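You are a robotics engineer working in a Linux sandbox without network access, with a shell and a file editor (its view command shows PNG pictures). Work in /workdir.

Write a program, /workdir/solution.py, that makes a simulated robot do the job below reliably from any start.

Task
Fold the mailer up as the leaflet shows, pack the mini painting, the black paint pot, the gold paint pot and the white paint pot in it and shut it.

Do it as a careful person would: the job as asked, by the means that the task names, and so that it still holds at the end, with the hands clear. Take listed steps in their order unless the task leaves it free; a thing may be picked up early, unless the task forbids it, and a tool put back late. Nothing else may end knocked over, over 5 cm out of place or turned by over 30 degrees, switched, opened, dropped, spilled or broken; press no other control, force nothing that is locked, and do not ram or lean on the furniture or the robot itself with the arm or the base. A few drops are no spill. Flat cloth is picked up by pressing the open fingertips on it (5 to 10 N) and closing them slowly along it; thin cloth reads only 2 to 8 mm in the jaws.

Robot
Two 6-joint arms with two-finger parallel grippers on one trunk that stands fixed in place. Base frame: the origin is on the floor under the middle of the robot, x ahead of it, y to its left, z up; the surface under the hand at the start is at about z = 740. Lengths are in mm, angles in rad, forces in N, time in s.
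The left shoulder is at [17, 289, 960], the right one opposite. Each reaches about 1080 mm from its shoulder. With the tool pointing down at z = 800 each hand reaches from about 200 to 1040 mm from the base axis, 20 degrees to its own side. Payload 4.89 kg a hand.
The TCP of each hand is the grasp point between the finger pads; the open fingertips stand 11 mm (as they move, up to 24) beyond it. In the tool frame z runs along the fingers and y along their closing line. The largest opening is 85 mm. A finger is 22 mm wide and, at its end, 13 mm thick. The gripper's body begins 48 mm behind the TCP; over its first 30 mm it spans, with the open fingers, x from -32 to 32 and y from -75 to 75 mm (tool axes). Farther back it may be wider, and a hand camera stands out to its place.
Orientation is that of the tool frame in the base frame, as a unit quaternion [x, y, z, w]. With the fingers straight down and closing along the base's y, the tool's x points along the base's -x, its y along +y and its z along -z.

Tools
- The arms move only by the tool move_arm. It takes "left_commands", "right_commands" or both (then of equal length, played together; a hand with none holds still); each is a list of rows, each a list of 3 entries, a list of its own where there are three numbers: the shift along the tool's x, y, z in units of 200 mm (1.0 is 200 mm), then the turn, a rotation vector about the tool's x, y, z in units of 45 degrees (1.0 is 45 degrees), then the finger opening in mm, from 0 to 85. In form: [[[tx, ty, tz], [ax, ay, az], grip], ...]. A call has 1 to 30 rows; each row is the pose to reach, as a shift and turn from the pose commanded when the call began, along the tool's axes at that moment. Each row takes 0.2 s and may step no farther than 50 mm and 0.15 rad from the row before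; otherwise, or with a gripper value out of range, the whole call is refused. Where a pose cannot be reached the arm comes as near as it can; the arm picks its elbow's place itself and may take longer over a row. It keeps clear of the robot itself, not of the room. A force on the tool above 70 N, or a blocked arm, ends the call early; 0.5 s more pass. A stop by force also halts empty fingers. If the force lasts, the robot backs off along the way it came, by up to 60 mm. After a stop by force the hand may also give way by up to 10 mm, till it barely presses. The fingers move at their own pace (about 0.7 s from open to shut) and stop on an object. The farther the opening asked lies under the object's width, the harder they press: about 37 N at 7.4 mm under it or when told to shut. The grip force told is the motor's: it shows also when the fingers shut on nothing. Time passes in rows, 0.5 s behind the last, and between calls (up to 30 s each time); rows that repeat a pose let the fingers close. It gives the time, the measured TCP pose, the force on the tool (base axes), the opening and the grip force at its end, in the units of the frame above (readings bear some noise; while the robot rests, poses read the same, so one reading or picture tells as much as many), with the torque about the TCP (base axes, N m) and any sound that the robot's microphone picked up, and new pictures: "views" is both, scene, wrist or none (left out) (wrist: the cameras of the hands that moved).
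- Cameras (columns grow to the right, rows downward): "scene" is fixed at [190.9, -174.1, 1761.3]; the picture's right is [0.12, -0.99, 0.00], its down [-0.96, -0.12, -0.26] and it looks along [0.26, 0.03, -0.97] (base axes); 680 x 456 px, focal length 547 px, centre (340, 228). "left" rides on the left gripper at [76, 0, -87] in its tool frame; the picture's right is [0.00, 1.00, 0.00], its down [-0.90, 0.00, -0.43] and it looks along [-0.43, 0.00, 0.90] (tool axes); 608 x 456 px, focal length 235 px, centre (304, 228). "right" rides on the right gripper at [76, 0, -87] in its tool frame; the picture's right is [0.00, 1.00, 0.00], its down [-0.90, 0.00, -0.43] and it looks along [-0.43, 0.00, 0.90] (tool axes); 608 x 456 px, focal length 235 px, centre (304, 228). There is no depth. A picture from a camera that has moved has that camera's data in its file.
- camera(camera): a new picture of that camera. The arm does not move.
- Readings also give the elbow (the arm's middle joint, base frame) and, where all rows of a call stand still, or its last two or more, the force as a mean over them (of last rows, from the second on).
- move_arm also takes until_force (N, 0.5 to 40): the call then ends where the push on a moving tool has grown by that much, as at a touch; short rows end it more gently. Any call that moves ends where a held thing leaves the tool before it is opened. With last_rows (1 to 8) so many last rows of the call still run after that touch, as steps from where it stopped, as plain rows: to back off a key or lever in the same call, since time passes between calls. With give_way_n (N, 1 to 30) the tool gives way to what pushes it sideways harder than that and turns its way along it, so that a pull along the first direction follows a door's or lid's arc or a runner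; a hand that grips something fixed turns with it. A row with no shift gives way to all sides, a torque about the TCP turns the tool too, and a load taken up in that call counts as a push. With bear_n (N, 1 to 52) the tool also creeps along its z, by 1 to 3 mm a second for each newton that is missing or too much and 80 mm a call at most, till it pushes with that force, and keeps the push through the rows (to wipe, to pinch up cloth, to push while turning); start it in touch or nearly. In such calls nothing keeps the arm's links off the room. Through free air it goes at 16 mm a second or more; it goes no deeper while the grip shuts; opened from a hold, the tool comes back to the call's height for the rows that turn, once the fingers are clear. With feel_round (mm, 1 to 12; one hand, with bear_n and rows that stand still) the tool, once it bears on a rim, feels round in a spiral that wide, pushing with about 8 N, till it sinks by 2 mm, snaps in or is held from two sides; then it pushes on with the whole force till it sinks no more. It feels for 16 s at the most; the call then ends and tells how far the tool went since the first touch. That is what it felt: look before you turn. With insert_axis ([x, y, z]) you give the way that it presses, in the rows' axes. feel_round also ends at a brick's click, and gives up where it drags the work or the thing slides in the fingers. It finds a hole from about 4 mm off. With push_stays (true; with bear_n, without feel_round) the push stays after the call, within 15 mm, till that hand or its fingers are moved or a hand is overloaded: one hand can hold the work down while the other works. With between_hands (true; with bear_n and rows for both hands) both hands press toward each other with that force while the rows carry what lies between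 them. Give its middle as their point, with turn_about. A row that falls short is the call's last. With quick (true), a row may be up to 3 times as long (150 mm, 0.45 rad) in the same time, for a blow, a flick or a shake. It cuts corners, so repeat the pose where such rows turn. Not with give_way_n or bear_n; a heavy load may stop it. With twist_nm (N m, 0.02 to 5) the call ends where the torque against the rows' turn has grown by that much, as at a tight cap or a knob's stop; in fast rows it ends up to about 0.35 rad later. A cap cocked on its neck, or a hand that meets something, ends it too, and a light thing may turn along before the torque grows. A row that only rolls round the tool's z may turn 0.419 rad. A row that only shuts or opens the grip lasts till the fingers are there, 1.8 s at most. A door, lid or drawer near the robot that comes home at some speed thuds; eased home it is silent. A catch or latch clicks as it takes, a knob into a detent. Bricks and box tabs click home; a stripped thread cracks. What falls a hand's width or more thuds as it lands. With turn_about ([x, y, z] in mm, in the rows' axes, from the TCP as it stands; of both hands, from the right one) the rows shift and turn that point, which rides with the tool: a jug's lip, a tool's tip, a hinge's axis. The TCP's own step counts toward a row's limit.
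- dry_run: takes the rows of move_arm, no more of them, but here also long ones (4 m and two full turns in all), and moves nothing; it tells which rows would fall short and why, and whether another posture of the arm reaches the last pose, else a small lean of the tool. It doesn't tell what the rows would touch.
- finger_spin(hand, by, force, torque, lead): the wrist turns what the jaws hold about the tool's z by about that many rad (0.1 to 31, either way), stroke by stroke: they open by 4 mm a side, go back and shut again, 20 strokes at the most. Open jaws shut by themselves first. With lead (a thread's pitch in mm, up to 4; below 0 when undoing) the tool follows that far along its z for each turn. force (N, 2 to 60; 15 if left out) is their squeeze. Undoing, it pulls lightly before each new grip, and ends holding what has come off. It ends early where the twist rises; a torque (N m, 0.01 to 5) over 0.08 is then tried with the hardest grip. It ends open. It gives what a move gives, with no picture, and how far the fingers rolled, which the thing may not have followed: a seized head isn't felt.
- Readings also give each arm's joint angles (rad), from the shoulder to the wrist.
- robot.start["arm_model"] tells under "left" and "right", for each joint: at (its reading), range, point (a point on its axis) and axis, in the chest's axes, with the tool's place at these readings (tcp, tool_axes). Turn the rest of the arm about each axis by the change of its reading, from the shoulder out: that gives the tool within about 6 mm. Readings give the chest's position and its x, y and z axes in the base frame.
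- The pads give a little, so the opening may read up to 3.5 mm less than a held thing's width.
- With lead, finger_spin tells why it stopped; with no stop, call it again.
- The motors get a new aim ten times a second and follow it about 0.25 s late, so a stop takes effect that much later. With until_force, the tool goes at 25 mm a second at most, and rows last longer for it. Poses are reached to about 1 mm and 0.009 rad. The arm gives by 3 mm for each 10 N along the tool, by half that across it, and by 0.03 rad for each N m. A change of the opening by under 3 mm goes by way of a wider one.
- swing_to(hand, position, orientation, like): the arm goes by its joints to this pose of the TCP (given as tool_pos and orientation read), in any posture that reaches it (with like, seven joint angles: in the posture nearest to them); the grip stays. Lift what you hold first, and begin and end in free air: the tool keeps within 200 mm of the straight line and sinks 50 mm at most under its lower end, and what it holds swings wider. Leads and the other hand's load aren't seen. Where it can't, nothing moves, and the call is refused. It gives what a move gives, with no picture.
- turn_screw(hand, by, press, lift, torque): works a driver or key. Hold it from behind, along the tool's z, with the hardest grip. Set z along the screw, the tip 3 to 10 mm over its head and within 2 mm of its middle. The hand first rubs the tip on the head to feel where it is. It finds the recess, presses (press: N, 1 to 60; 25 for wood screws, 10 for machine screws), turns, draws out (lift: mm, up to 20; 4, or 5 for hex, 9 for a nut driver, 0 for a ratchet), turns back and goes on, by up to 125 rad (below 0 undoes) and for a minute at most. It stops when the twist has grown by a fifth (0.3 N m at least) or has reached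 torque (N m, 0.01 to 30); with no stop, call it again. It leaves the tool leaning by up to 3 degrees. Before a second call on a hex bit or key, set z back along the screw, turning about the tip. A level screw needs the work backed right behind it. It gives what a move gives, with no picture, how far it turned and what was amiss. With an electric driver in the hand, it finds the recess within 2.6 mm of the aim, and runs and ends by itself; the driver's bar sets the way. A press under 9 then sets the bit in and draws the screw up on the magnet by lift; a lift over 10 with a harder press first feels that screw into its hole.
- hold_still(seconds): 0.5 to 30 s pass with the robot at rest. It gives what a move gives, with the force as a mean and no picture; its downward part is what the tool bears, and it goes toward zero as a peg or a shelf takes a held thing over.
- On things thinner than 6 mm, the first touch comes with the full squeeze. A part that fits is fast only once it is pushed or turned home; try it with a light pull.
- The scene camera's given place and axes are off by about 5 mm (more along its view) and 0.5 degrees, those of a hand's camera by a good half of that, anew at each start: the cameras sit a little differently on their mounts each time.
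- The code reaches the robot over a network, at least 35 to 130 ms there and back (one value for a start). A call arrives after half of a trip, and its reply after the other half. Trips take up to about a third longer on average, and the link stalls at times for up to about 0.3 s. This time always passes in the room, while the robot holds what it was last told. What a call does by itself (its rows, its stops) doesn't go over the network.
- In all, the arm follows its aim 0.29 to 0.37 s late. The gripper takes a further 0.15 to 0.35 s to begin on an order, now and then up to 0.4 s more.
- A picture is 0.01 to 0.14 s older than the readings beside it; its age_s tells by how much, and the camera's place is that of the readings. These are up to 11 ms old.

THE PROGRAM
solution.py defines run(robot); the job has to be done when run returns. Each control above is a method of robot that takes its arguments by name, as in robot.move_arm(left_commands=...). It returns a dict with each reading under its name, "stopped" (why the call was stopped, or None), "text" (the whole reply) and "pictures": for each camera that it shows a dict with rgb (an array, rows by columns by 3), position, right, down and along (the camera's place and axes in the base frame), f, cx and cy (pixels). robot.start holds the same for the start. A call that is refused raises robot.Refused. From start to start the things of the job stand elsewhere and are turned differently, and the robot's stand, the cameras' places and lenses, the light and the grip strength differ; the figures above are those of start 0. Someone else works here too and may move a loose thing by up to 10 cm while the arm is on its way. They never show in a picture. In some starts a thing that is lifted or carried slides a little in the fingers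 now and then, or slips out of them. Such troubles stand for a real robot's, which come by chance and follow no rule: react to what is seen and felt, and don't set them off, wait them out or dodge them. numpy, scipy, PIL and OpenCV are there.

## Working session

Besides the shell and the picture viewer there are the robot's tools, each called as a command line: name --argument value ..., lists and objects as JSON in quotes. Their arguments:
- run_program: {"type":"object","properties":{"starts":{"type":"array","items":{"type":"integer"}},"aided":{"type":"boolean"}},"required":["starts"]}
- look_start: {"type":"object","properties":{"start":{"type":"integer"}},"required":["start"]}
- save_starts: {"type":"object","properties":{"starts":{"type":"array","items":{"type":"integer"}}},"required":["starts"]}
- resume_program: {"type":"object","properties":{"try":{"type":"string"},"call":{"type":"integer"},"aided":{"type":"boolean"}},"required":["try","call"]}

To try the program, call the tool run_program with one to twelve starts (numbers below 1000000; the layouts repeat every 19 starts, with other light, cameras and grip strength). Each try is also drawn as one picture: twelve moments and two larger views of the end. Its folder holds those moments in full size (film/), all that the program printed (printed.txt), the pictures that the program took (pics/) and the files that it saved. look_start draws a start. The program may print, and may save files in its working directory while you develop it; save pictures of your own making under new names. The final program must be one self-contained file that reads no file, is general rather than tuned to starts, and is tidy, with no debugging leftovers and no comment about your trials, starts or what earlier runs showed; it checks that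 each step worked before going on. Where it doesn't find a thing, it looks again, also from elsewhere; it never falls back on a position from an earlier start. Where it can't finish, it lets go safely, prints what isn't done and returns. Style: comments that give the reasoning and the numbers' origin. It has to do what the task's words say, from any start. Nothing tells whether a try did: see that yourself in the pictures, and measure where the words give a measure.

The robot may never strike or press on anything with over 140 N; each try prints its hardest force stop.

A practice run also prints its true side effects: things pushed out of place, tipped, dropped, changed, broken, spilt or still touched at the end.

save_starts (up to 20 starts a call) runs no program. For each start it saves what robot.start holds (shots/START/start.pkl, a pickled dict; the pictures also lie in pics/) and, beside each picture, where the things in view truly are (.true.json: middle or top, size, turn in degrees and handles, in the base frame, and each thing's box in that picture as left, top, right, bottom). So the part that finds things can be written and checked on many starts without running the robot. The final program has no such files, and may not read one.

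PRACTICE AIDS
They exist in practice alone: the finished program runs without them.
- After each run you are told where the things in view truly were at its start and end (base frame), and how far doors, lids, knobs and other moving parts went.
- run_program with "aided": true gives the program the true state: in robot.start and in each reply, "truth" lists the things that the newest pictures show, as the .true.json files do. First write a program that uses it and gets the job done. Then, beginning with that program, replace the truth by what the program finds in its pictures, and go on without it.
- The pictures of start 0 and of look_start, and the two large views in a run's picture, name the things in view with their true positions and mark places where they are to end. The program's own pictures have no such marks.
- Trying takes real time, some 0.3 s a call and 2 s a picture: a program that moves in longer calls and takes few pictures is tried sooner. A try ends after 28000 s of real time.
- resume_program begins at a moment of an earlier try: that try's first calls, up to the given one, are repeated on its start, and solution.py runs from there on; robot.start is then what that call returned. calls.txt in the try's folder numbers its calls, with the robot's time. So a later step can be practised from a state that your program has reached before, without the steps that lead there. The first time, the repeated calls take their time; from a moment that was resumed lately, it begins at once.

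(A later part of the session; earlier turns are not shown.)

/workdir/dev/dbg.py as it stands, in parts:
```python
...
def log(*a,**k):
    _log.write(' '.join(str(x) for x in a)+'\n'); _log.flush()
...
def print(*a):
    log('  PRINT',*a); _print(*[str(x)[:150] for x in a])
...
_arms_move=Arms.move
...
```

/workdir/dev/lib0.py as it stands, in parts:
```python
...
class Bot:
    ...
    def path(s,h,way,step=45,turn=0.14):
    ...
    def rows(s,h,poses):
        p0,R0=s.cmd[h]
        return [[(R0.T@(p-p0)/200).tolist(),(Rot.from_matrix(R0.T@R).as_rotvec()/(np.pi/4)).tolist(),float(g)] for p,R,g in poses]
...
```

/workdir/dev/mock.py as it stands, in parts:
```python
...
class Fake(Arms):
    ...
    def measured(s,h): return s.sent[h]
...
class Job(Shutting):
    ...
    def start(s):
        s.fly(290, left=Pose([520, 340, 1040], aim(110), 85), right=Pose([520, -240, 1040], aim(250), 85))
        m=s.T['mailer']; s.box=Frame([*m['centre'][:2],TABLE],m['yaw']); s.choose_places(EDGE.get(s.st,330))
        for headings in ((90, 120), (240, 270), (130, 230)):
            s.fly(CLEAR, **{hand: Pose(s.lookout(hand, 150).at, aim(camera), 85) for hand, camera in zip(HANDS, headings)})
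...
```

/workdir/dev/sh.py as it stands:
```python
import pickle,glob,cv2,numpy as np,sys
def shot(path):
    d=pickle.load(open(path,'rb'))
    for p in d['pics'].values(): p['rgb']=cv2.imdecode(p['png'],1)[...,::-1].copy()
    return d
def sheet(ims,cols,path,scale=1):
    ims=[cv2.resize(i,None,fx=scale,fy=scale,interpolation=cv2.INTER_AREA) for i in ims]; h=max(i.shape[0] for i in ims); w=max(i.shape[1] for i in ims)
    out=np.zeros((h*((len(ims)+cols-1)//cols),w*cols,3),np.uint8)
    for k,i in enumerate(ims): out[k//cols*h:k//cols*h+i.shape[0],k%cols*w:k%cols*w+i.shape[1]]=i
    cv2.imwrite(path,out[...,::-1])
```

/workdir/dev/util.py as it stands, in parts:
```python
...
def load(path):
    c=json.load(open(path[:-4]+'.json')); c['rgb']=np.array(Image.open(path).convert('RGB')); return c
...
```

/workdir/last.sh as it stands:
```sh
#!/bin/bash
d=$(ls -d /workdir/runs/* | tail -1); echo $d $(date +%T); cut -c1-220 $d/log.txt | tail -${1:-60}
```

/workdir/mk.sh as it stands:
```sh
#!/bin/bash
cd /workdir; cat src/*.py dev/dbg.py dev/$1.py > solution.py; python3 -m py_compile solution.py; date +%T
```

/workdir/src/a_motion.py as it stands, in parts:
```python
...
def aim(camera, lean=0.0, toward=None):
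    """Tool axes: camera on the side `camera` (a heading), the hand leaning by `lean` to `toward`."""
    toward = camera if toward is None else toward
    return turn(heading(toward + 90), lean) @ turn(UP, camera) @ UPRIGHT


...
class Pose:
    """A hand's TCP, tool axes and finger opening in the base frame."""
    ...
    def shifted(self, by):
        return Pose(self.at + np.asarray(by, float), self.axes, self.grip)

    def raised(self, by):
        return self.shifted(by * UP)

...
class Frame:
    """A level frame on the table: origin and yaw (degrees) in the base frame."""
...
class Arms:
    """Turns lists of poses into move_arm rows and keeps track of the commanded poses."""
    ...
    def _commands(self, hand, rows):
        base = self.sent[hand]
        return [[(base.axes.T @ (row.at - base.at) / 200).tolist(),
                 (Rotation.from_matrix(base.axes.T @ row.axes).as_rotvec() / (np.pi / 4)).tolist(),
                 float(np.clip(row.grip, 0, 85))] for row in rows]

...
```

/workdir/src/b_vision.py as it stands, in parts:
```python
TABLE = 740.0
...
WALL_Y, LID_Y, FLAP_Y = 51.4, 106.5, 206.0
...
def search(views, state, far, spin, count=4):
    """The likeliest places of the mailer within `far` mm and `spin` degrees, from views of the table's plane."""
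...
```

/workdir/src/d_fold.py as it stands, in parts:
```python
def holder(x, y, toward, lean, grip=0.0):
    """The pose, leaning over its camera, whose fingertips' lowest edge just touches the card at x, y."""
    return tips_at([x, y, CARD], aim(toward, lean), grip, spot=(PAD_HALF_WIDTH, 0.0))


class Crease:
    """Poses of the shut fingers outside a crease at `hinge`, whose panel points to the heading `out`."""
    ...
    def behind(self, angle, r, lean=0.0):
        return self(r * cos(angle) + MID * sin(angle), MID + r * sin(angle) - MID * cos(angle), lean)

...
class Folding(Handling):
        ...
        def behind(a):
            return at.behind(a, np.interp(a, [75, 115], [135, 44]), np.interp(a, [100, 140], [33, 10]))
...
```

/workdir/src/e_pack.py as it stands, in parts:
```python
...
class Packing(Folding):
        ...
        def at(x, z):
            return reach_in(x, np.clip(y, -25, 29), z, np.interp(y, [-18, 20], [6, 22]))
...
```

run_program --starts '[57,63]' --aided true

```text
start 57: the program ran to its end; ended at 57 s after 36 calls; force stops 0; side effects: none; picture: runs/042_start57/film.png
truly, at the start (base frame, mm): mailer middle [519.0, 117.0, 741.0], turned -112.0 degrees; mini painting middle [540.0, -307.0, 754.0], turned -49.0 degrees; mailer inside top [522.0, 115.0, 743.0], turned -112.0 degrees; black paint pot middle [434.0, -268.0, 758.0], turned -61.0 degrees; gold paint pot middle [496.0, -221.0, 758.0], turned -52.0 degrees; white paint pot middle [558.0, -174.0, 758.0], turned -43.0 degrees; small goods board middle [528.0, -260.0, 743.0], turned -53.0 degrees; mailer leaflet middle [821.0, -249.0, 873.0], turned -88.0 degrees; mailer back wall middle [592.0, 87.0, 741.0], turned to -0.0 degrees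 (shut 90.0, open 0.0); mailer right inner wall middle [452.0, -50.0, 741.0], turned to -0.0 degrees (shut 90.0, open 0.0); mailer front wall middle [445.0, 146.0, 741.0], turned to 0.0 degrees (shut 90.0, open 0.0); mailer left back ear middle [631.0, 190.0, 741.0], turned to 0.0 degrees (shut 90.0, open 0.0); mailer left outer wall middle [562.0, 227.0, 741.0], turned to -0.0 degrees (shut 90.0, open 0.0); mailer right back ear middle [550.0, -14.0, 741.0], turned to 0.0 degrees (shut 90.0, open 0.0); mailer lid middle [664.0, 59.0, 741.0], turned to -0.0 degrees (shut 90.0, open 0.0); mailer right outer wall middle [475.0, 7.0, 741.0], turned to -0.0 degrees (shut 90.0, open 0.0)
truly, at the end (base frame, mm): mailer middle [519.0, 117.0, 741.0], turned -112.0 degrees; mini painting middle [540.0, -307.0, 754.0], turned -49.0 degrees; mailer inside top [522.0, 115.0, 743.0], turned -112.0 degrees; black paint pot middle [434.0, -268.0, 758.0], turned -61.0 degrees; gold paint pot middle [496.0, -221.0, 758.0], turned -52.0 degrees; white paint pot middle [558.0, -174.0, 758.0], turned -43.0 degrees; mailer left inner wall middle [585.0, 283.0, 741.0], turned to -0.0 degrees (shut 90.0, open 0.0); mailer left wall top middle [574.0, 255.0, 741.0], turned to -0.0 degrees (shut 90.0, open 0.0); mailer left outer wall middle [562.0, 227.0, 741.0], turned to -0.0 degrees (shut 90.0, open 0.0); mailer left front ear middle [487.0, 247.0, 741.0], turned to -0.0 degrees (shut 90.0, open 0.0); mailer left back ear middle [631.0, 190.0, 741.0], turned to 0.0 degrees (shut 90.0, open 0.0); mailer left lid wing middle [701.0, 151.0, 741.0], turned to 0.0 degrees (shut 90.0, open 0.0); mailer right outer wall middle [475.0, 7.0, 741.0], turned to -0.0 degrees (shut 90.0, open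 0.0); mailer right wall top middle [463.0, -22.0, 741.0], turned to -0.0 degrees (shut 90.0, open 0.0); mailer front wall middle [445.0, 146.0, 741.0], turned to 0.0 degrees (shut 90.0, open 0.0); mailer right front ear middle [406.0, 43.0, 741.0], turned to -0.0 degrees (shut 90.0, open 0.0)
truly, parts that move: mailer back wall turns from 90 (shut) to 0 (open) degrees: -0 at the start, -0 to -0 on the way, -0 at the end; mailer right inner wall turns from 90 (shut) to 0 (open) degrees: -0 at the start, -0 to -0 on the way, -0 at the end; mailer front wall turns from 90 (shut) to 0 (open) degrees: 0 at the start, 0 to 0 on the way, 0 at the end; mailer left back ear turns from 90 (shut) to 0 (open) degrees: 0 at the start, 0 to 0 on the way, 0 at the end; mailer left outer wall turns from 90 (shut) to 0 (open) degrees: -0 at the start, -0 to -0 on the way, -0 at the end; mailer right back ear turns from 90 (shut) to 0 (open) degrees: 0 at the start, 0 to 0 on the way, 0 at the end; mailer lid turns from 90 (shut) to 0 (open) degrees: -0 at the start, -0 to -0 on the way, -0 at the end; mailer right outer wall turns from 90 (shut) to 0 (open) degrees: -0 at the start, -0 to -0 on the way, -0 at the end
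 [ 2.2 -2.4 -2. ][-0.4 -0.9 -1.5] [ 2.2 -2.4 -2. ][-0.4 -1. -1.6] [ 2.2 -2.4 -2. ][-0.4 -1. -1.6] [ 2.2 -2.4 -2. ][-0.4 -1. -1.6] [ 2.2 -2.4 -2. ][-0.4 -1. -1.6]
 [0.9 0. 0.7][ 0.8 0.3 -1.4] [0.9 0. 0.8][ 0.8 0.1 -1.3] [0.9 0. 0.8][ 0.8 0.1 -1.3] [0.9 0. 0.8][ 0.8 0.1 -1.3] [0.9 0. 0.8][ 0.8 0.1 -1.3]
 [ 0.4 -0.1 -0.6][ 0.5 0.2 -0.2] [ 0.4 -0.1 -0.6][ 0.5 0.2 -0.2] [ 0.4 -0.1 -0.6][ 0.5 0.2 -0.2] [ 0.4 -0.1 -0.5][ 0.5 0.2 -0.2] [ 0.4 -0.1 -0.6][ 0.5 0.2 -0.2]
 [ 1.3 0.2 -0.4][-1. -1.8 -0.2] [ 1.3 0.3 -0.4][-1. -1.7 -0.2] [ 1.3 0.3 -0.4][-1. -1.7 -0.2] [ 1.3 0.2 -0.4][-1. -1.7 -0.2] [ 1.3 0.2 -0.4][-1. -1.7 -0.2]
 [ 0.5 -0.9 -0.5][ 3.6 -1.7 -2.6] [ 0.6 -0.9 -0.5][ 3.7 -1.8 -2.6] [ 0.6 -0.9 -0.5][ 3.7 -1.8 -2.6] [ 0.6 -0.9 -0.5][ 3.7 -1.8 -2.6] [ 0.6 -0.9 -0.5][ 3.7 -1.8 -2.6]
 [-0.7 -0.1 0.2][-0.1 0.7 -0.5] [-0.7 -0.1 0.2][-0.1 0.7 -0.6] [-0.7 -0.1 0.3][-0.1 0.7 -0.6] [-0.7 -0.1 0.2][-0.1 0.7 -0.6] [-0.7 -0.1 0.2][-0.1 0.7 -0.5]

start 63: the program ran to its end; ended at 54 s after 36 calls; force stops 0; side effects: none; picture: runs/042_start63/film.png
truly, at the start (base frame, mm): mailer middle [423.0, 220.0, 741.0], turned -60.0 degrees; mini painting middle [389.0, -158.0, 754.0], turned -162.0 degrees; mailer inside top [426.0, 222.0, 743.0], turned -60.0 degrees; black paint pot middle [468.0, -77.0, 758.0], turned -174.0 degrees; gold paint pot middle [486.0, -153.0, 758.0], turned -165.0 degrees; white paint pot middle [504.0, -229.0, 758.0], turned -156.0 degrees; mailer tuck flap middle [622.0, 335.0, 741.0], turned to -0.0 degrees (shut 90.0, open 0.0); mailer lid middle [558.0, 299.0, 741.0], turned to -0.0 degrees (shut 90.0, open 0.0); mailer leaflet middle [753.0, -77.0, 873.0], turned -84.0 degrees; mailer left lid wing middle [509.0, 385.0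, 741.0], turned to 0.0 degrees (shut 90.0, open 0.0); mailer right lid wing middle [608.0, 213.0, 741.0], turned to 0.0 degrees (shut 90.0, open 0.0); mailer back wall middle [491.0, 260.0, 741.0], turned to -0.0 degrees (shut 90.0, open 0.0); mailer left back ear middle [435.0, 354.0, 741.0], turned to 0.0 degrees (shut 90.0, open 0.0); mailer right back ear middle [545.0, 164.0, 741.0], turned to 0.0 degrees (shut 90.0, open 0.0); small goods board middle [438.0, -167.0, 743.0], turned -166.0 degrees; mailer left outer wall middle [363.0, 323.0, 741.0], turned to -0.0 degrees (shut 90.0, open 0.0)
truly, at the end (base frame, mm): mailer middle [423.0, 220.0, 741.0], turned -60.0 degrees; mini painting middle [389.0, -158.0, 754.0], turned -162.0 degrees; mailer inside top [426.0, 222.0, 743.0], turned -60.0 degrees; black paint pot middle [468.0, -77.0, 758.0], turned -174.0 degrees; gold paint pot middle [486.0, -153.0, 758.0], turned -165.0 degrees; white paint pot middle [504.0, -229.0, 758.0], turned -156.0 degrees; mailer lid middle [558.0, 299.0, 741.0], turned to -0.0 degrees (shut 90.0, open 0.0); mailer tuck flap middle [622.0, 335.0, 741.0], turned to -0.0 degrees (shut 90.0, open 0.0); mailer right lid wing middle [608.0, 213.0, 741.0], turned to 0.0 degrees (shut 90.0, open 0.0); mailer back wall middle [491.0, 260.0, 741.0], turned to -0.0 degrees (shut 90.0, open 0.0); mailer left lid wing middle [509.0, 385.0, 741.0], turned to 0.0 degrees (shut 90.0, open 0.0); mailer right back ear middle [545.0, 164.0, 741.0], turned to 0.0 degrees (shut 90.0, open 0.0); mailer left back ear middle [435.0, 354.0, 741.0], turned to 0.0 degrees (shut 90.0, open 0.0); mailer right inner wall middle [512.0, 65.0, 741.0], turned to -0.0 degrees (shut 90.0, open 0.0); mailer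 right outer wall middle [482.0, 118.0, 741.0], turned to -0.0 degrees (shut 90.0, open 0.0); mailer right wall top middle [497.0, 91.0, 741.0], turned to -0.0 degrees (shut 90.0, open 0.0)
truly, parts that move: mailer tuck flap turns from 90 (shut) to 0 (open) degrees: -0 at the start, -0 to -0 on the way, -0 at the end; mailer lid turns from 90 (shut) to 0 (open) degrees: -0 at the start, -0 to -0 on the way, -0 at the end; mailer left lid wing turns from 90 (shut) to 0 (open) degrees: 0 at the start, 0 to 0 on the way, 0 at the end; mailer right lid wing turns from 90 (shut) to 0 (open) degrees: 0 at the start, 0 to 0 on the way, 0 at the end; mailer back wall turns from 90 (shut) to 0 (open) degrees: -0 at the start, -0 to -0 on the way, -0 at the end; mailer left back ear turns from 90 (shut) to 0 (open) degrees: 0 at the start, 0 to 0 on the way, 0 at the end; mailer right back ear turns from 90 (shut) to 0 (open) degrees: 0 at the start, 0 to 0 on the way, 0 at the end; mailer left outer wall turns from 90 (shut) to 0 (open) degrees: -0 at the start, -0 to -0 on the way, -0 at the end
 [-0.5 -0.3 -1.2][-1.7 -1.1 -1. ] [-0.3 -0.3 -1.3][-1.6 -1.1 -1.1] [-0.4 -0.4 -1.2][-1.6 -1.1 -1. ] [-0.4 -0.3 -1.2][-1.6 -1.1 -1. ] [-0.3 -0.3 -1.2][-1.6 -1.1 -1. ]
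 [-0.1 -1.6 -1.6][-1.3 -1.1 0.6] [ 0. -1.6 -1.6][-1.3 -1.2 0.6] [ 0. -1.6 -1.6][-1.3 -1.2 0.6] [ 0. -1.6 -1.6][-1.3 -1.2 0.6] [ 0. -1.6 -1.6][-1.3 -1.2 0.6]
 [ 0.3 -0.7 -0.8][-0.4 0.5 0. ] [ 0.3 -0.6 -0.8][-0.4 0.5 0.1] [ 0.3 -0.6 -0.8][-0.4 0.5 0.1] [ 0.2 -0.6 -0.8][-0.4 0.5 0.1] [ 0.3 -0.6 -0.8][-0.4 0.5 0.1]
 [-0.9 1.3 -0.1][-0.5 -2.1 2.2] [-0.9 1.3 0. ][-0.5 -2.1 2.2] [-0.9 1.3 0. ][-0.5 -2.1 2.2] [-0.9 1.3 0. ][-0.5 -2.1 2.2] [-0.9 1.3 0. ][-0.5 -2.1 2.2]
 [0.5 0.4 0.8][-0.6 -1.9 0.7] [0.6 0.4 0.7][-0.6 -1.8 0.7] [0.6 0.4 0.7][-0.6 -1.8 0.7] [0.6 0.4 0.7][-0.6 -1.8 0.7] [0.6 0.4 0.7][-0.6 -1.8 0.7]
 [-0.3 -1.7 0.7][ 1. -0.3 0.3] [-0.3 -1.7 0.6][ 1. -0.3 0.4] [-0.3 -1.7 0.7][ 1. -0.3 0.3] [-0.3 -1.7 0.6][ 1. -0.3 0.3] [-0.3 -1.7 0.6][ 1. -0.3 0.3]
```

```bash
cd /workdir && cat > dev/e7.py <<'E'

def run(robot):
    a=Arms(robot); rng=np.random.default_rng(1); h='right'; rows=[]
    def err(q): return a.measured(h).at-q.at
    for k in range(10):
        q=Pose([480,230,900]+rng.uniform(-30,30,3),aim(180+rng.uniform(-5,5),15),40)
        _arms_move(a,{h:[Pose([480,-100,900]+rng.uniform(-60,60,3),aim(180+rng.uniform(-50,50),15),40)],'left':[Pose([450,550,1000],aim(180),85)]})
        _arms_move(a,{h:[q.raised(40)]},step=30,rest=1); e0=err(q.raised(40))
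        _arms_move(a,{h:[q]},step=14,rest=1); e1=err(q)
        _arms_move(a,{h:[q.raised(-10)]},step=5,rest=1); e2=err(q.raised(-10))
        _arms_move(a,{h:[q.raised(-10).shifted(-e2)]},step=5,rest=1); e3=err(q.raised(-10))
        _arms_move(a,{h:[q.raised(-20).shifted(-e2)]},step=5,rest=1); e4=err(q.raised(-20))
        rows.append(np.r_[e0,e1,e2,e3,e4]); log(e0,e1,e2,e3,e4)
    t=a.reply['clock']; r=robot.swing_to(hand=h,position=q.at.tolist(),orientation=Rotation.from_matrix(q.axes).as_quat().tolist(),like=a.reply[h+'_joint angles']); a.reply=r; a.sent[h]=q
    log(r['text'],r['clock']-t,err(q))
    for k in range(5):
        _arms_move(a,{h:[q.raised(20*(k%2))]},step=10,rest=1); log(err(q.raised(20*(k%2))))
E
./mk.sh e7
```

```text
14:47:51
```

run_program --starts '[57]'

```text
start 57: the program ran to its end; ended at 116 s after 66 calls; force stops 0; side effects: none; picture: runs/043_start57/film.png
truly, at the start (base frame, mm): mailer middle [519.0, 117.0, 741.0], turned -112.0 degrees; mini painting middle [540.0, -307.0, 754.0], turned -49.0 degrees; mailer inside top [522.0, 115.0, 743.0], turned -112.0 degrees; black paint pot middle [434.0, -268.0, 758.0], turned -61.0 degrees; gold paint pot middle [496.0, -221.0, 758.0], turned -52.0 degrees; white paint pot middle [558.0, -174.0, 758.0], turned -43.0 degrees; small goods board middle [528.0, -260.0, 743.0], turned -53.0 degrees; mailer leaflet middle [821.0, -249.0, 873.0], turned -88.0 degrees; mailer back wall middle [592.0, 87.0, 741.0], turned to -0.0 degrees (shut 90.0, open 0.0); mailer right inner wall middle [452.0, -50.0, 741.0], turned to -0.0 degrees (shut 90.0, open 0.0); mailer front wall middle [445.0, 146.0, 741.0], turned to 0.0 degrees (shut 90.0, open 0.0); mailer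 left back ear middle [631.0, 190.0, 741.0], turned to 0.0 degrees (shut 90.0, open 0.0); mailer left outer wall middle [562.0, 227.0, 741.0], turned to -0.0 degrees (shut 90.0, open 0.0); mailer right back ear middle [550.0, -14.0, 741.0], turned to 0.0 degrees (shut 90.0, open 0.0); mailer lid middle [664.0, 59.0, 741.0], turned to -0.0 degrees (shut 90.0, open 0.0); mailer right outer wall middle [475.0, 7.0, 741.0], turned to -0.0 degrees (shut 90.0, open 0.0)
truly, at the end (base frame, mm): mailer middle [519.0, 117.0, 741.0], turned -112.0 degrees; mini painting middle [540.0, -307.0, 754.0], turned -49.0 degrees; mailer inside top [522.0, 115.0, 743.0], turned -112.0 degrees; black paint pot middle [434.0, -268.0, 758.0], turned -61.0 degrees; gold paint pot middle [496.0, -221.0, 758.0], turned -52.0 degrees; white paint pot middle [558.0, -174.0, 758.0], turned -43.0 degrees; mailer left front ear middle [487.0, 247.0, 741.0], turned to -0.0 degrees (shut 90.0, open 0.0); mailer left outer wall middle [562.0, 227.0, 741.0], turned to -0.0 degrees (shut 90.0, open 0.0); mailer left wall top middle [574.0, 255.0, 741.0], turned to -0.0 degrees (shut 90.0, open 0.0); mailer front wall middle [445.0, 146.0, 741.0], turned to 0.0 degrees (shut 90.0, open 0.0); mailer left inner wall middle [585.0, 283.0, 741.0], turned to -0.0 degrees (shut 90.0, open 0.0); mailer left back ear middle [631.0, 190.0, 741.0], turned to 0.0 degrees (shut 90.0, open 0.0); mailer back wall middle [592.0, 87.0, 741.0], turned to -0.0 degrees (shut 90.0, open 0.0); mailer right front ear middle [406.0, 43.0, 741.0], turned to -0.0 degrees (shut 90.0, open 0.0); mailer left lid wing middle [701.0, 151.0, 741.0], turned to 0.0 degrees (shut 90.0, open 0.0); mailer right outer wall middle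 [475.0, 7.0, 741.0], turned to -0.0 degrees (shut 90.0, open 0.0)
truly, parts that move: mailer back wall turns from 90 (shut) to 0 (open) degrees: -0 at the start, -0 to -0 on the way, -0 at the end; mailer right inner wall turns from 90 (shut) to 0 (open) degrees: -0 at the start, -0 to -0 on the way, -0 at the end; mailer front wall turns from 90 (shut) to 0 (open) degrees: 0 at the start, 0 to 0 on the way, 0 at the end; mailer left back ear turns from 90 (shut) to 0 (open) degrees: 0 at the start, 0 to 0 on the way, 0 at the end; mailer left outer wall turns from 90 (shut) to 0 (open) degrees: -0 at the start, -0 to -0 on the way, -0 at the end; mailer right back ear turns from 90 (shut) to 0 (open) degrees: 0 at the start, 0 to 0 on the way, 0 at the end; mailer lid turns from 90 (shut) to 0 (open) degrees: -0 at the start, -0 to -0 on the way, -0 at the end; mailer right outer wall turns from 90 (shut) to 0 (open) degrees: -0 at the start, -0 to -0 on the way, -0 at the end
```

```bash
cd /workdir && ./last.sh 60
```

```text
/workdir/runs/043_start57 14:50:39
[ 1.4  0.8 -0.7] [ 0.9  1.5 -1.3] [-0.   1.1 -0.5] [0.2 0.1 0.5] [ 0.2 -0.3 -0.6]
[ 0.2 -0.2 -3.6] [ 0.4 -0.9 -0.7] [ 0.2 -1.1  0.2] [-1.3  0.6  0.3] [-0.6  0.5 -0.7]
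[-2.2  2.1  1.5] [-0.7 -0.2  0.2] [-0.9  1.   0.8] [ 0.1  0.3 -0.1] [ 1.  -1.3 -1.8]
[-1.4 -0.1 -1.3] [-2.6  0.6  0.4] [-1.4  0.7  1.3] [-0.5 -0.3 -0.9] [ 0.  -1.1 -1.4]
[-0.1 -0.2 -2. ] [ 0.3  0.2 -0.1] [ 0.2 -1.4 -0.2] [-0.1  1.  -0.9] [ 0.9  1.2 -0.5]
[-2.5  1.9 -0.1] [-1.9  0.5  0.4] [-1.6  0.8  0.7] [0.6 0.1 0.6] [ 1.6 -1.1 -0.6]
[-1.6 -0.5  1.7] [0.2 0.1 1.2] [-1.1 -0.7 -0.1] [-0.1 -0.3 -0.1] [1.8 0.1 0.3]
[-2.4  1.5 -0.7] [-0.1 -0.4 -1.6] [-1.3  0.5 -0.5] [ 0.9  0.1 -0.5] [ 1.   0.  -0.4]
[-0.   3.1  0.4] [-0.8  1.3 -1.5] [-0.5  0.6 -0.9] [-0.3 -0.5  0.2] [ 0.6 -0.4  0.8]
[-3.4  2.   0.2] [-1.2 -0.2  0.6] [-0.8 -1.3  0.4] [ 0.9  0.3 -0.7] [-0.1  1.  -1.4]
clock: 109.8
left_tool_pos: [451.8, 548.6, 996.8]
left_orientation: [0.0, 1.0, 0.0, 0.0]
left_wrist_force: [0.9, -0.1, 0.2]
left_wrist_torque: [0.0, -0.01, -0.05]
left_finger_gap: 85.1
left_gripper_force: 0.1
left_joint angles: [-0.649, -0.182, 0.0, 2.115, 1.934, 1.571, -0.649]
left_elbow: [2.0, 369.7, 1378.0]
right_tool_pos: [503.6, 225.5, 905.3]
right_orientation: [0.042, 0.991, -0.007, 0.129]
right_wrist_force: [0.3, 0.3, -0.3]
right_wrist_torque: [0.0, 0.01, 0.02]
right_finger_gap: 40.0
right_gripper_force: 0.1
right_joint angles: [0.862, 0.73, 0.0, 1.243, 2.122, 1.784, 0.93]
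right_elbow: [239.5, -198.1, 1277.3]
chest position: [0.1, -0.0, 960.0]
chest axes: [[1.0, 0.0, 0.0], [0.0, 1.0, 0.0], [0.0, 0.0, 1.0]] 1.0 [-0.1  0.1 -0.1]
[-0.2  0.1 -0.1]
[ 0.2  0.3 -0.6]
[ 1.4  0.5 -0.3]
[-0.1  1.   0.7]
[0.3 0.  0.1]
```

```bash
cd /workdir && for s in 58 61 63 65 68 72; do echo == $s; grep -E "SPOT.*mini" runs/041_start$s/log.txt | cut -c1-130 | head -8; done; cat > tmp/t2.py <<'E'
import sys,re; sys.path.insert(0,'/workdir/dev')
from vt import *
ims=[]
for s in (58,61,63,65,68,72):
    L=open(f'/workdir/runs/041_start{s}/log.txt').read(); n=int(re.search(r'SPOT (\d+) mini look_in',L).group(1))
    d=shot(f'/workdir/runs/041_start{s}/shot{n:03d}.pkl'); im=d['pics']['right']['rgb'][90:300,180:430]; ims.append(cv2.resize(im,None,fx=2,fy=2,interpolation=cv2.INTER_CUBIC))
sheet(ims,3,'/workdir/tmp/a.png')
E
python3 tmp/t2.py
```

```text
== 58
  SPOT 1 mini spot_all [ 245.  -234.7    6. ] 54 err[2.  0.5 0. ] 1 
  SPOT 24 mini hunt [506.3 -10.1   6. ] 84 err[1.  0.5 0. ] 1 
  SPOT 25 mini pick [506.3 -10.6   6. ] 83 err[0.5 0.5 0. ] 0 
  SPOT 27 mini look_in none 
  SPOT 28 mini look_in none 
  SPOT 30 mini look_in none 
  SPOT 31 mini look_in none 
  SPOT 32 mini look_in none 
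== 61
  SPOT 1 mini spot_all [432.6 205.    6. ] -83 err[1.  1.5 0. ] 0 
  SPOT 24 mini hunt [510.6 -23.2   6. ] 80 err[-0.5  2.   0. ] 1 
  SPOT 25 mini pick [511.1 -23.2   6. ] 80 err[-0.5  1.5  0. ] 1 
  SPOT 27 mini look_in none 
  SPOT 28 mini look_in none 
  SPOT 30 mini look_in none 
  SPOT 31 mini look_in none 
  SPOT 32 mini look_in none 
== 63
  SPOT 1 mini spot_all [ 313.5 -214.9    6. ] 79 err[-6.5  2.   0. ] 0 
  SPOT 26 mini hunt [ 492.5 -105.7    6. ] -71 err[-1.5  1.5  0. ] 0 
  SPOT 27 mini pick [ 493.  -105.7    6. ] -71 err[-1.5  1.   0. ] 0 
  SPOT 29 mini look_in none 
  SPOT 30 mini look_in none 
  SPOT 32 mini look_in [-50.5  -0.    2.8] 1 err[16.8 40.5 -0.2] -90 WRONG 
  SPOT 33 mini look_in none 
  SPOT 34 mini look_in none 
== 65
  SPOT 1 mini spot_all [356.1 204.9   6. ] 13 err[0.  9.5 0. ] 1 
  SPOT 24 mini hunt [450.5 -17.9   6. ] -12 err[0. 2. 0.] 1 
  SPOT 25 mini pick [452.  -17.5   6. ] -11 err[0.5 0.5 0. ] 2 
  SPOT 27 mini look_in none 
  SPOT 28 mini look_in none 
  SPOT 30 mini look_in none 
  SPOT 31 mini look_in none 
  SPOT 32 mini look_in none 
== 68
  SPOT 1 mini spot_all [ 136.7 -294.1    6. ] 7 err[-4.5  3.   0. ] 0 
  SPOT 24 mini hunt [351.5  80.    6. ] 66 err[0. 2. 0.] 0 
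  SPOT 25 mini pick [352.  80.   6.] 66 err[0.  1.5 0. ] 0 
  SPOT 27 mini look_in none 
  SPOT 28 mini look_in none 
  SPOT 30 mini look_in none 
  SPOT 31 mini look_in none 
  SPOT 32 mini look_in none 
== 72
  SPOT 1 mini spot_all [ -49.6 -348.1    6. ] -85 err[-0.5  0.5  0. ] 0 
  SPOT 24 mini hunt [499.1  41.1   6. ] 12 err[-2.5  0.   0. ] 1 
  SPOT 25 mini pick [498.1  41.6   6. ] 11 err[-2.  1.  0.] 0 
  SPOT 27 mini look_in [-11.  -15.5   2.8] 89 err[-1.4  0.2 -0.2] -1 
  SPOT 28 mini look_in [-34.  -15.9   2.8] 90 err[-1.9 -0.8 -0.2] 0 
```

View /workdir/tmp/a.png

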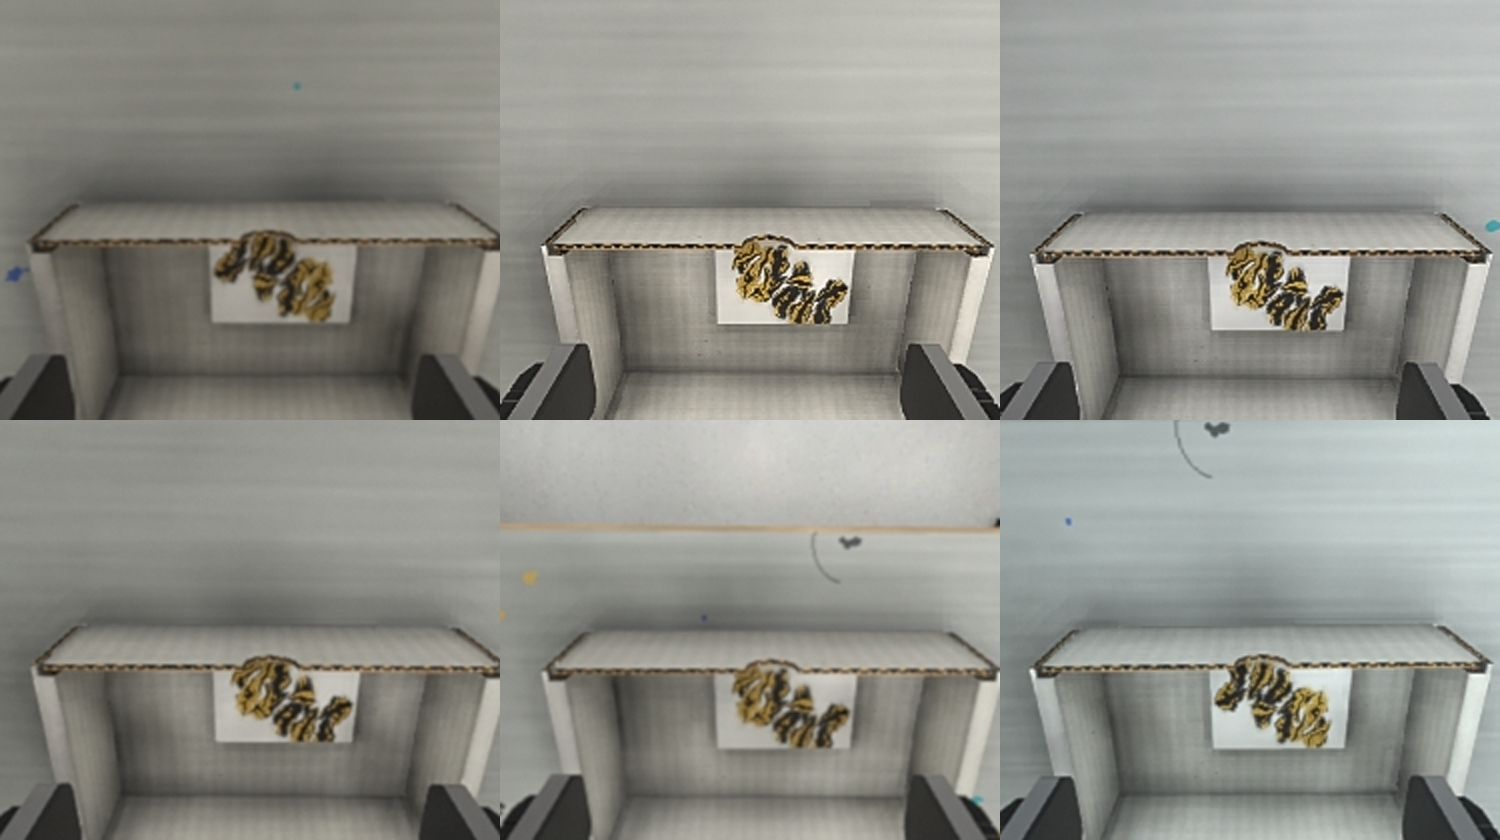

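```bash
cd /workdir && grep -n -A22 "SPOT.*mini look_in" runs/041_start57/log.txt | tail -32 | cut -c1-190; echo; grep -B8 -A3 "would meet" runs/041_start63/log.txt | cut -c1-190; tail -12 runs/041_start63/log.txt | cut -c1-170; cat dev/mock.py
```

```text
215:  SPOT 29 mini look_in none 
216-470s #219 look_in:1107  | r[ 47 -46 130] g85.1
217-  SEE 30 look_in:1109<pack True [0.89]  err[ 0.4 -1.2] 0.2 rt:91/80 ri:90/99 
218:  SPOT 30 mini look_in [ -5.7 -23.    2.8] 90 err[-0.6 -2.7 -0.2] 0 
219-472s #222 nudge:1184  | r[ 49 -26  38] g0.0
220-474s #223 nudge:1185 mail@[499 329 741]-89t0 mini@[ -7 -22  11]1t0 | r[ 49 -26  12] g0.0
221-476s #224 nudge:1187 mini@[-37 -20  11]0t0 | r[ 11 -23  12] g0.0
222-478s #225 nudge:1188  | r[ 11 -26  87] g0.0
223-480s #226 look_in:1107  | r[ 12 -46 132] g85.2
224-   RESYNC right [-1.2 -1.8  1.5] 0.003
225-  SEE 31 look_in:1109<pack True [0.88]  err[ 0.6 -0.6] 0.1 rt:90/80 ri:90/99 lt:94/81 
226:  SPOT 31 mini look_in [-36.  -21.2   2.8] 87 err[-0.4 -2.1 -0.2] -2 
227-483s #229 pack:1211  | r[198 -45 130] g85.2
228-485s #230 pack:1196  | l[-221  -35  220] g85.3
229-488s #231 hunt:1090  | r[349 357 173] g85.2 F[-2 -2  3]
230-  PRINT Setback: right hand out of reach, approached as far as the arm can: row 11 (row 11: joint 3 at its end (1 is at the shoulder); short by 12.0 mm and 0.0 rad)
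231-489s #232 withdraw:733  | r[351 355 191] g85.2
232-  PRINT The right hand cannot back off: right hand out of reach, approached as far as the arm can: row 2 (row 2: joint 3 at its end (1 is at the shoulder); short by 22.0 mm and 0.0 rad)
233-490s #233 look:682  | l[-221  -36  220] g85.3 | r[351 353 201] g85.2
234-491s #234 withdraw:733  | r[351 352 210] g85.2
235-  PRINT The right hand cannot back off: right hand out of reach, approached as far as the arm can: row 1 (row 1: joint 3 at its end (1 is at the shoulder); short by 10.0 mm and 0.0 rad)
236-  PRINT Not done: right hand out of reach, approached as far as the arm can: row 1 (row 1: joint 3 at its end (1 is at the shoulder); short by 21.0 mm and 0.0 rad).

149s #69 arrive:699  | l[-55 266  17] g0.1 | r[-135  -15   21] g0.1
151s #70 press:707  | r[-134  -13    6] g0.1 F[ 0 -5 18]
152s #71 press:714  | r[-134  -13    6] g0.1 F[-1 -3 27]
154s #72 raise_back:918 Lid=2 T=81 | l[-56 220  17] g0.1 F[1 6 1]
158s #73 raise_back:919 B=48 Lid=20 T=71 | l[-57 125 143] g0.1 F[1 2 2]
160s #74 raise_back:920 B=19 Lid=6 T=50 | l[-58 224  19] g0.1
163s #75 raise_back:925 B=67 Lid=14 lt=2 | l[-57  94 123] g0.1
167s #76 raise_back:926 B=144 Lid=6 lbe=-14 | l[-57  26  26] g0.1 F[-3 13 17]
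  PRINT Setback: left hand out of reach, approached as far as the arm can: row 18 (row 18: the arm would meet the other arm; short by 3.0 mm and 0.0 rad)
169s #77 withdraw:733 B=102 lbe=-2 mail@[551 271 742]-1t0 | l[-59  35 101] g0.1
170s #78 withdraw:733 B=90 mail@[550 254 742]4t0 | r[-157  -17   67] g0.1
173s #79 look:682 B=73 rbe=-2 mail@[550 250 741]6t0 | l[-39 137 216] g85.3 | r[ -38 -139  219] g85.1
589s #303 look_in:1107  | r[ 11 -46 132] g85.0
   RESYNC right [-0.9 -0.5  2.3] 0.005
  SEE 56 look_in:1109<hunt True [0.89]  err[-1.2  0.3] -0.2 T:67/49 
  SPOT 56 mini look_in [-50.5  -0.5   2.8] 0 err[17.3 39.8 -0.2] -90 WRONG 
592s #306 pick:1135 T=80 mail@[507 337 745]-92t4 mini@[-10 -17  16]178t4 | r[-48  -1  69] g80.6
  SPOT 57 mini pick none 
  PRINT Setback: the mini painting does not stay in its place
593s #308 withdraw:733 T=50 mail@[507 337 741]-92t0 mini@[-10 -18  11]178t0 | r[-49  -7 150] g80.6
594s #309 look:682  | l[-220  -49  220] g85.3 | r[-46 -10 172] g80.6
595s #310 withdraw:733  | r[-44 -12 193] g85.1
  PRINT The right hand cannot back off: right hand out of reach, approached as far as the arm can: row 2 (row 2: joint 3 at its end (1 is at the shoulder); short by 21.0 
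  PRINT Not done: right hand out of reach, approached as far as the arm can: row 1 (row 1: joint 3 at its end (1 is at the shoulder); short by 13.0 mm and 0.0 rad).
"""offline clearance check: exec after src/*.py"""
import glob, sys
from scipy.spatial import ConvexHull
for f in sorted(glob.glob('/workdir/src/*.py')): exec(open(f).read())
np.set_printoptions(precision=1, suppress=True, linewidth=200)
def prism(xr,poly): return ConvexHull([(x,y,z) for x in xr for y,z in poly]).equations
_h={}
def hand_parts(g):
    g=round(g)
    if g not in _h:
        r=tip_reach(g); h=g/2; P={}
        for s,n in ((1,'+'),(-1,'-')):
            P['fin'+n]=prism((-11,11),[(s*y,z) for y,z in [(h,r),(h+8,r),(h+31,r-45),(h+31,r-57),(h,r-50)]])
            P['link'+n]=prism((-19.5,19.5),[(s*y,z) for y,z in [(h+2,r-38),(h+20,r-40),(h+31,r-50),(62+13*g/85,-62),(45,-85),(10,-85),(10,-60)]])
        P['palm']=prism((-32,32),[(-20,-48),(20,-48),(20,-70),(-20,-70)])
        P['base']=prism((-37.5,37.5),[(-42,-64),(42,-64),(42,-290),(-42,-290)])
        P['block']=prism((-55,-31),[(-20,-82),(20,-82),(20,-124),(-20,-124)])
        P['cam']=prism((37,100),[(-16,-82),(16,-82),(16,-120),(-16,-120)])
        _h[g]=P
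    return _h[g]
def fill(poly,d=3.0):
    poly=np.array(poly,float); pts=[]
    for a,b in zip(poly,np.roll(poly,-1,0)):
        n=int(np.linalg.norm(b-a)/1.5)+1; pts+=[a+(b-a)*k/n for k in range(n)]
    lo,hi=poly.min(0),poly.max(0)
    pts+=[(x,y) for x in np.arange(lo[0],hi[0],d) for y in np.arange(lo[1],hi[1],d) if cv2.pointPolygonTest(poly.astype(np.float32),(float(x),float(y)),False)>0]
    return np.c_[np.array(pts),np.full(len(pts),1.4)]
def R_(x0,x1,y0,y1): return [(x0,y0),(x1,y0),(x1,y1),(x0,y1)]
PAN={'floor':(None,None,None,R_(-90.6,90.6,-51.4,51.4)),
 'F':('floor',(0,-51.4),(-1,0),R_(-87,87,-107,-51.4)),'B':('floor',(0,51.4),(1,0),R_(-87,87,51.4,106.5)),
 'Lid':('B',(0,106.5),(1,0),R_(-79.5,79.5,106.5,206)),'T':('Lid',(0,206),(1,0),[(-76,206),(76,206),(74,240),(60,254),(-60,254),(-74,240)])}
for s,n in ((1,'r'),(-1,'l')):
    M=lambda p:[(s*x,y) for x,y in p]; ax=(0,-s)
    PAN[n+'fe']=('F',(s*87.2,0),ax,M(R_(87.2,134.6,-105,-54)));PAN[n+'be']=('B',(s*87.2,0),ax,M(R_(87.2,134.6,54,105)))
    PAN[n+'o']=('floor',(s*90.6,0),ax,M(R_(90.6,145.8,-51,51)));PAN[n+'t']=(n+'o',(s*145.8,0),ax,M(R_(145.8,152.6,-50,50)));PAN[n+'i']=(n+'t',(s*152.6,0),ax,M(R_(152.6,205.2,-49,49)))
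    PAN[n+'w']=('Lid',(s*79.5,0),ax,M([(79.5,107),(90,109),(100,114),(110,127),(119,148),(122,182),(79.5,196)]))
PTS={k:fill(v[3]) for k,v in PAN.items()}
def cloud(k,A):
    p=PTS[k]
    while PAN[k][0]:
        par,h,ax,_=PAN[k]; c=np.array([*h,1.4]); p=c+(p-c)@turn([*ax,0],A.get(k,0)).T; k=par
    return p
def dist(pose,pts):
    q=(pts-pose.at)@pose.axes; out={}
    for n,E in hand_parts(pose.grip).items():
        d=(q@E[:,:3].T+E[:,3]).max(1); i=d.argmin(); out[n]=(d[i]-1.4,pts[i])
    return out

import pickle; sys.path.insert(0,'/workdir/dev'); import lay; from kin import Arm
_d=open('/workdir/dev/dbg.py').read(); exec(_d[_d.index('SHORT='):_d.index('START=')]); NAME={v:SHORT[k] for k,v in KEY.items()}
EDGE={0:356,4:303,5:454,6:311,8:303,11:601,15:354,16:350}
def who():
    f=sys._getframe(2)
    while f.f_code.co_name in ('go','move','bring','fly','grip','<dictcomp>','<genexpr>'): f=f.f_back
    return f"{f.f_code.co_name}:{f.f_lineno}"
class Fake(Arms):
    def __init__(s,job,start,card):
        s.job=job; s.reply=start; s.sent={h:Pose(start[h+"_tool_pos"],Rotation.from_quat(start[h+"_orientation"]).as_matrix(),85) for h in HANDS}; s.card=card; s.A={h:Arm(start,h) for h in HANDS}
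        s.q={h:np.array(start[h+'_joint angles'])[[0,1,3,4,5,6]] for h in HANDS}; s.out={}; s.rows=0; s.want=None
    def gap(s,h):
        if s.sent[h].grip>0: return s.sent[h].grip
        f=sys._getframe(1); n=f.f_code.co_name
        return 9 if n=='roll_in' else f.f_locals['good'].width if n=='pick' else CARD
    def measured(s,h): return s.sent[h]
    def force(s,h): return np.zeros(3)
    def wait(s,t): s.rows+=5*t
    def note(s,k,v,tag): 
        if v<s.out.get((k,tag),1e9): s.out[k,tag]=v
    def move(s,ways,step=45,rest=0,**o):
        plans=s._plan(ways,step,0); n=len(next(iter(plans.values()))); tag=who(); s.rows+=n+rest+3
        for i in range(n):
            for h in plans:
                p=s.sent[h]=plans[h][i]; A=s.A[h]; q,e=A.ik(p.at,p.axes,s.q[h],15); s.q[h]=q if q[2]>0.2 else s.q[h]
                m=np.minimum(q-A.rng[:,0],A.rng[:,1]-q); m[2]=min(q[2]-0.25,2.9-q[2])
                if e>1: s.note(h+' ik',-e,tag)
                elif m.min()<0.12: s.note(h+f' j{m.argmin()}',m.min(),tag)
                if s.leaf is not None:
                    d=min(v[0] for v in dist(p,s.leaf).values())
                    if d<30: s.note(h+' leaflet',d,tag)
                if s.card and s.job.box is not None and tag.split(':')[0] in s.card:
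                    F={NAME[k]:v for k,v in s.job.folds.items()}
                    for k in PAN:
                        if k=='floor': continue
                        for part,(d,_) in dist(s.job.box.view(p),cloud(k,F)).items():
                            if d<5: s.note(f"{h} {part}-{k}",d,tag)
            if all(np.linalg.norm(s.sent[h].at-s.sent['left'].at)<330 for h in HANDS):
                L=s.sent['left']; pts=L.at+np.array([[x,y,z] for x in (-40,0,40) for y in (-60,0,60) for z in (-70,-130,-200,-280)]+[[100,0,-90],[100,0,-120],[0,0,0]])@L.axes.T
                d=min(v[0] for v in dist(s.sent['right'],pts).values())
                if d<2: s.note('hands',d,tag)
class Job(Shutting):
    def __init__(s,st,card=()):
        start=pickle.load(open(f'/workdir/shots/{st}/start.pkl','rb'))
        class R: pass
        R.start=start; super().__init__(R); s.arms=Fake(s,start,card); s.T=T=lay.L[st]; s.st=st; s.arms.leaf=None
        if 'mailer leaflet' in T:
            C=lay.corners(T['mailer leaflet']); c=C.mean(0); a=np.radians(T['mailer leaflet']['yaw']); sx,sy=T['mailer leaflet']['size'][:2]
            u=np.array([np.cos(a),np.sin(a)]); v=np.array([-u[1],u[0]])
            if sx<sy: u,v,sx,sy=v,u,sy,sx
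            v=v*np.sign(v[0]); s.arms.leaf=np.array([[*(c+u*i+v*j*sy/2),740+np.interp(j,[-0.93,0.7,1],[0,265,0])] for i in np.linspace(-sx/2,sx/2,22) for j in np.linspace(-1,1,25)])
        for g in s.goods: g.frame=Frame([*T[g.name]['centre'][:2],BOARD],T[g.name]['yaw'])
    def views(s,*a): return []
    def see(s,*a,**k): return True
    def in_place(s): return True
    def spot(s,g,*a): return g.frame
    def press(s,h,t,*a): s.go(h,t)
    def nudge(s,b): super().nudge(b); b.good.frame=Frame(s.box.world([b.end,b.way[-1][1],CARD]),0)
    def start(s):
        s.fly(290, left=Pose([520, 340, 1040], aim(110), 85), right=Pose([520, -240, 1040], aim(250), 85))
        m=s.T['mailer']; s.box=Frame([*m['centre'][:2],TABLE],m['yaw']); s.choose_places(EDGE.get(s.st,330))
        for headings in ((90, 120), (240, 270), (130, 230)):
            s.fly(CLEAR, **{hand: Pose(s.lookout(hand, 150).at, aim(camera), 85) for hand, camera in zip(HANDS, headings)})
if __name__=='__main__':
    for st in map(int,sys.argv[1].split(',')):
        j=Job(st,sys.argv[2].split(',') if len(sys.argv)>2 else ()); j.start(); j.fold_tray(); j.pack_all(); j.close()
        print(st,j.flat_place.origin[:2],j.work_place.origin[:2],f"{j.arms.rows/5:.0f}s",'; '.join(f"{t} {k} {v:.2g}" for (k,t),v in j.arms.out.items()))
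```

```bash
cd /workdir && cat > tmp/t3.py <<'E'
import pickle,numpy as np
np.set_printoptions(precision=2,suppress=True,linewidth=200)
s=pickle.load(open('/workdir/shots/0/start.pkl','rb'))
for h in ('right',):
    m=s['arm_model'][h]
    for k in m: print(k,np.array(m[k]).tolist())
E
python3 tmp/t3.py; cat dev/lay.py; ls shots | tr '\n' ' '
```

```text
at [-0.17977, -0.09687, 0.0, 2.08061, 1.98374, 1.5708, -0.18012]
range [[-2.96706, 2.96706], [-1.65806, 1.95477], [0.0, 0.0], [0.03491, 2.86234], [-1.15192, 4.76475], [-2.96706, 2.96706], [-3.05433, 3.05433]]
point [[60.0, -420.0, 0.0], [84.7, -284.2, 0.0], [84.7, -284.2, 0.0], [20.8, -405.8, 423.0], [374.1, -470.0, 265.7], [396.8, -345.0, 265.7], [495.2, -362.9, 165.7]]
axis [[0.0, 0.0, 1.0], [0.1788, 0.9839, 0.0], [0.0, 0.0, 0.0], [0.1788, 0.9839, 0.0], [-0.1788, -0.9839, 0.0], [-0.9839, 0.1788, 0.0], [0.0, 0.0, -1.0]]
slides [False, False, False, False, False, False, False]
tcp [495.2, -362.9, 23.7]
tool_axes [[-1.0, -0.0003, 0.0], [-0.0003, 1.0, 0.0], [0.0, 0.0, -1.0]]
import json,glob,numpy as np
L={}
for s in range(19):
    T={}
    for f in glob.glob(f'/workdir/shots/{s}/pics/*.true.json'):
        d=json.load(open(f)); d=d if isinstance(d,list) else d.get('things',d.get('truth'))
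        for t in d: T[t['name']]=t
    L[s]=T
def corners(t):
    c=t.get('centre'); a=np.radians(t['yaw']); sx,sy=t['size'][:2]
    R=np.array([[np.cos(a),-np.sin(a)],[np.sin(a),np.cos(a)]])
    return np.array([c[:2]+R@np.array([i*sx/2,j*sy/2]) for i,j in((1,1),(1,-1),(-1,-1),(-1,1))])
if __name__=='__main__':
  for s,T in L.items():
    m=T.get('mailer'); o=f"{s:2d} m {m['centre'][:2] if m else None} {m['yaw'] if m else None}"
    for k in ('small goods board','mailer leaflet'):
        if k in T:
            C=corners(T[k]); i=np.argsort(-C[:,1])[:2]; o+=f" | {k[-7:]} {C[i].round().astype(int).tolist()}"
        else: o+=' | -'
    print(o)
0 1 10 11 12 13 14 15 16 17 18 2 3 4 5 6 7 8 9 
```

```bash
cd /workdir && cat > dev/e7.py <<'E'

def run(robot):
    a=Arms(robot)
    def ok(L,R):
        r=robot.dry_run(left_commands=a._commands('left',L),right_commands=a._commands('right',R)); return r['text']
    first=True
    for place in ((550,280),(620,280),(766,130)):
        X=Frame([*place,TABLE],0)
        for hx,hy,lean,tow,cx,l2 in ((-143,-15,21,180,-55,10),(-143,-15,26,180,-55,10),(-143,-30,21,180,-55,10),(-143,-30,24,190,-55,10),(-143,-15,21,180,-45,10),(-143,-15,21,180,-55,15)):
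            at=Crease((cx,WALL_Y),90); L=[X.place(at.behind(150,44,l2).shifted([0,200,100])),X.place(at.behind(155,44,l2))]; m=None
            for d in range(-12,40,3):
                R=[X.place(holder(hx,hy,tow,lean).shifted([d*0.8,d*0.6,0]))]*2
                t=ok(L,R)
                if first: log(t); first=False
                if 'short' in t and 'meet' in t: m=d; break
            log(place,hx,hy,lean,tow,cx,l2,m,t[:100].replace('\n',' '))
E
./mk.sh e7
```

```text
14:54:21
```

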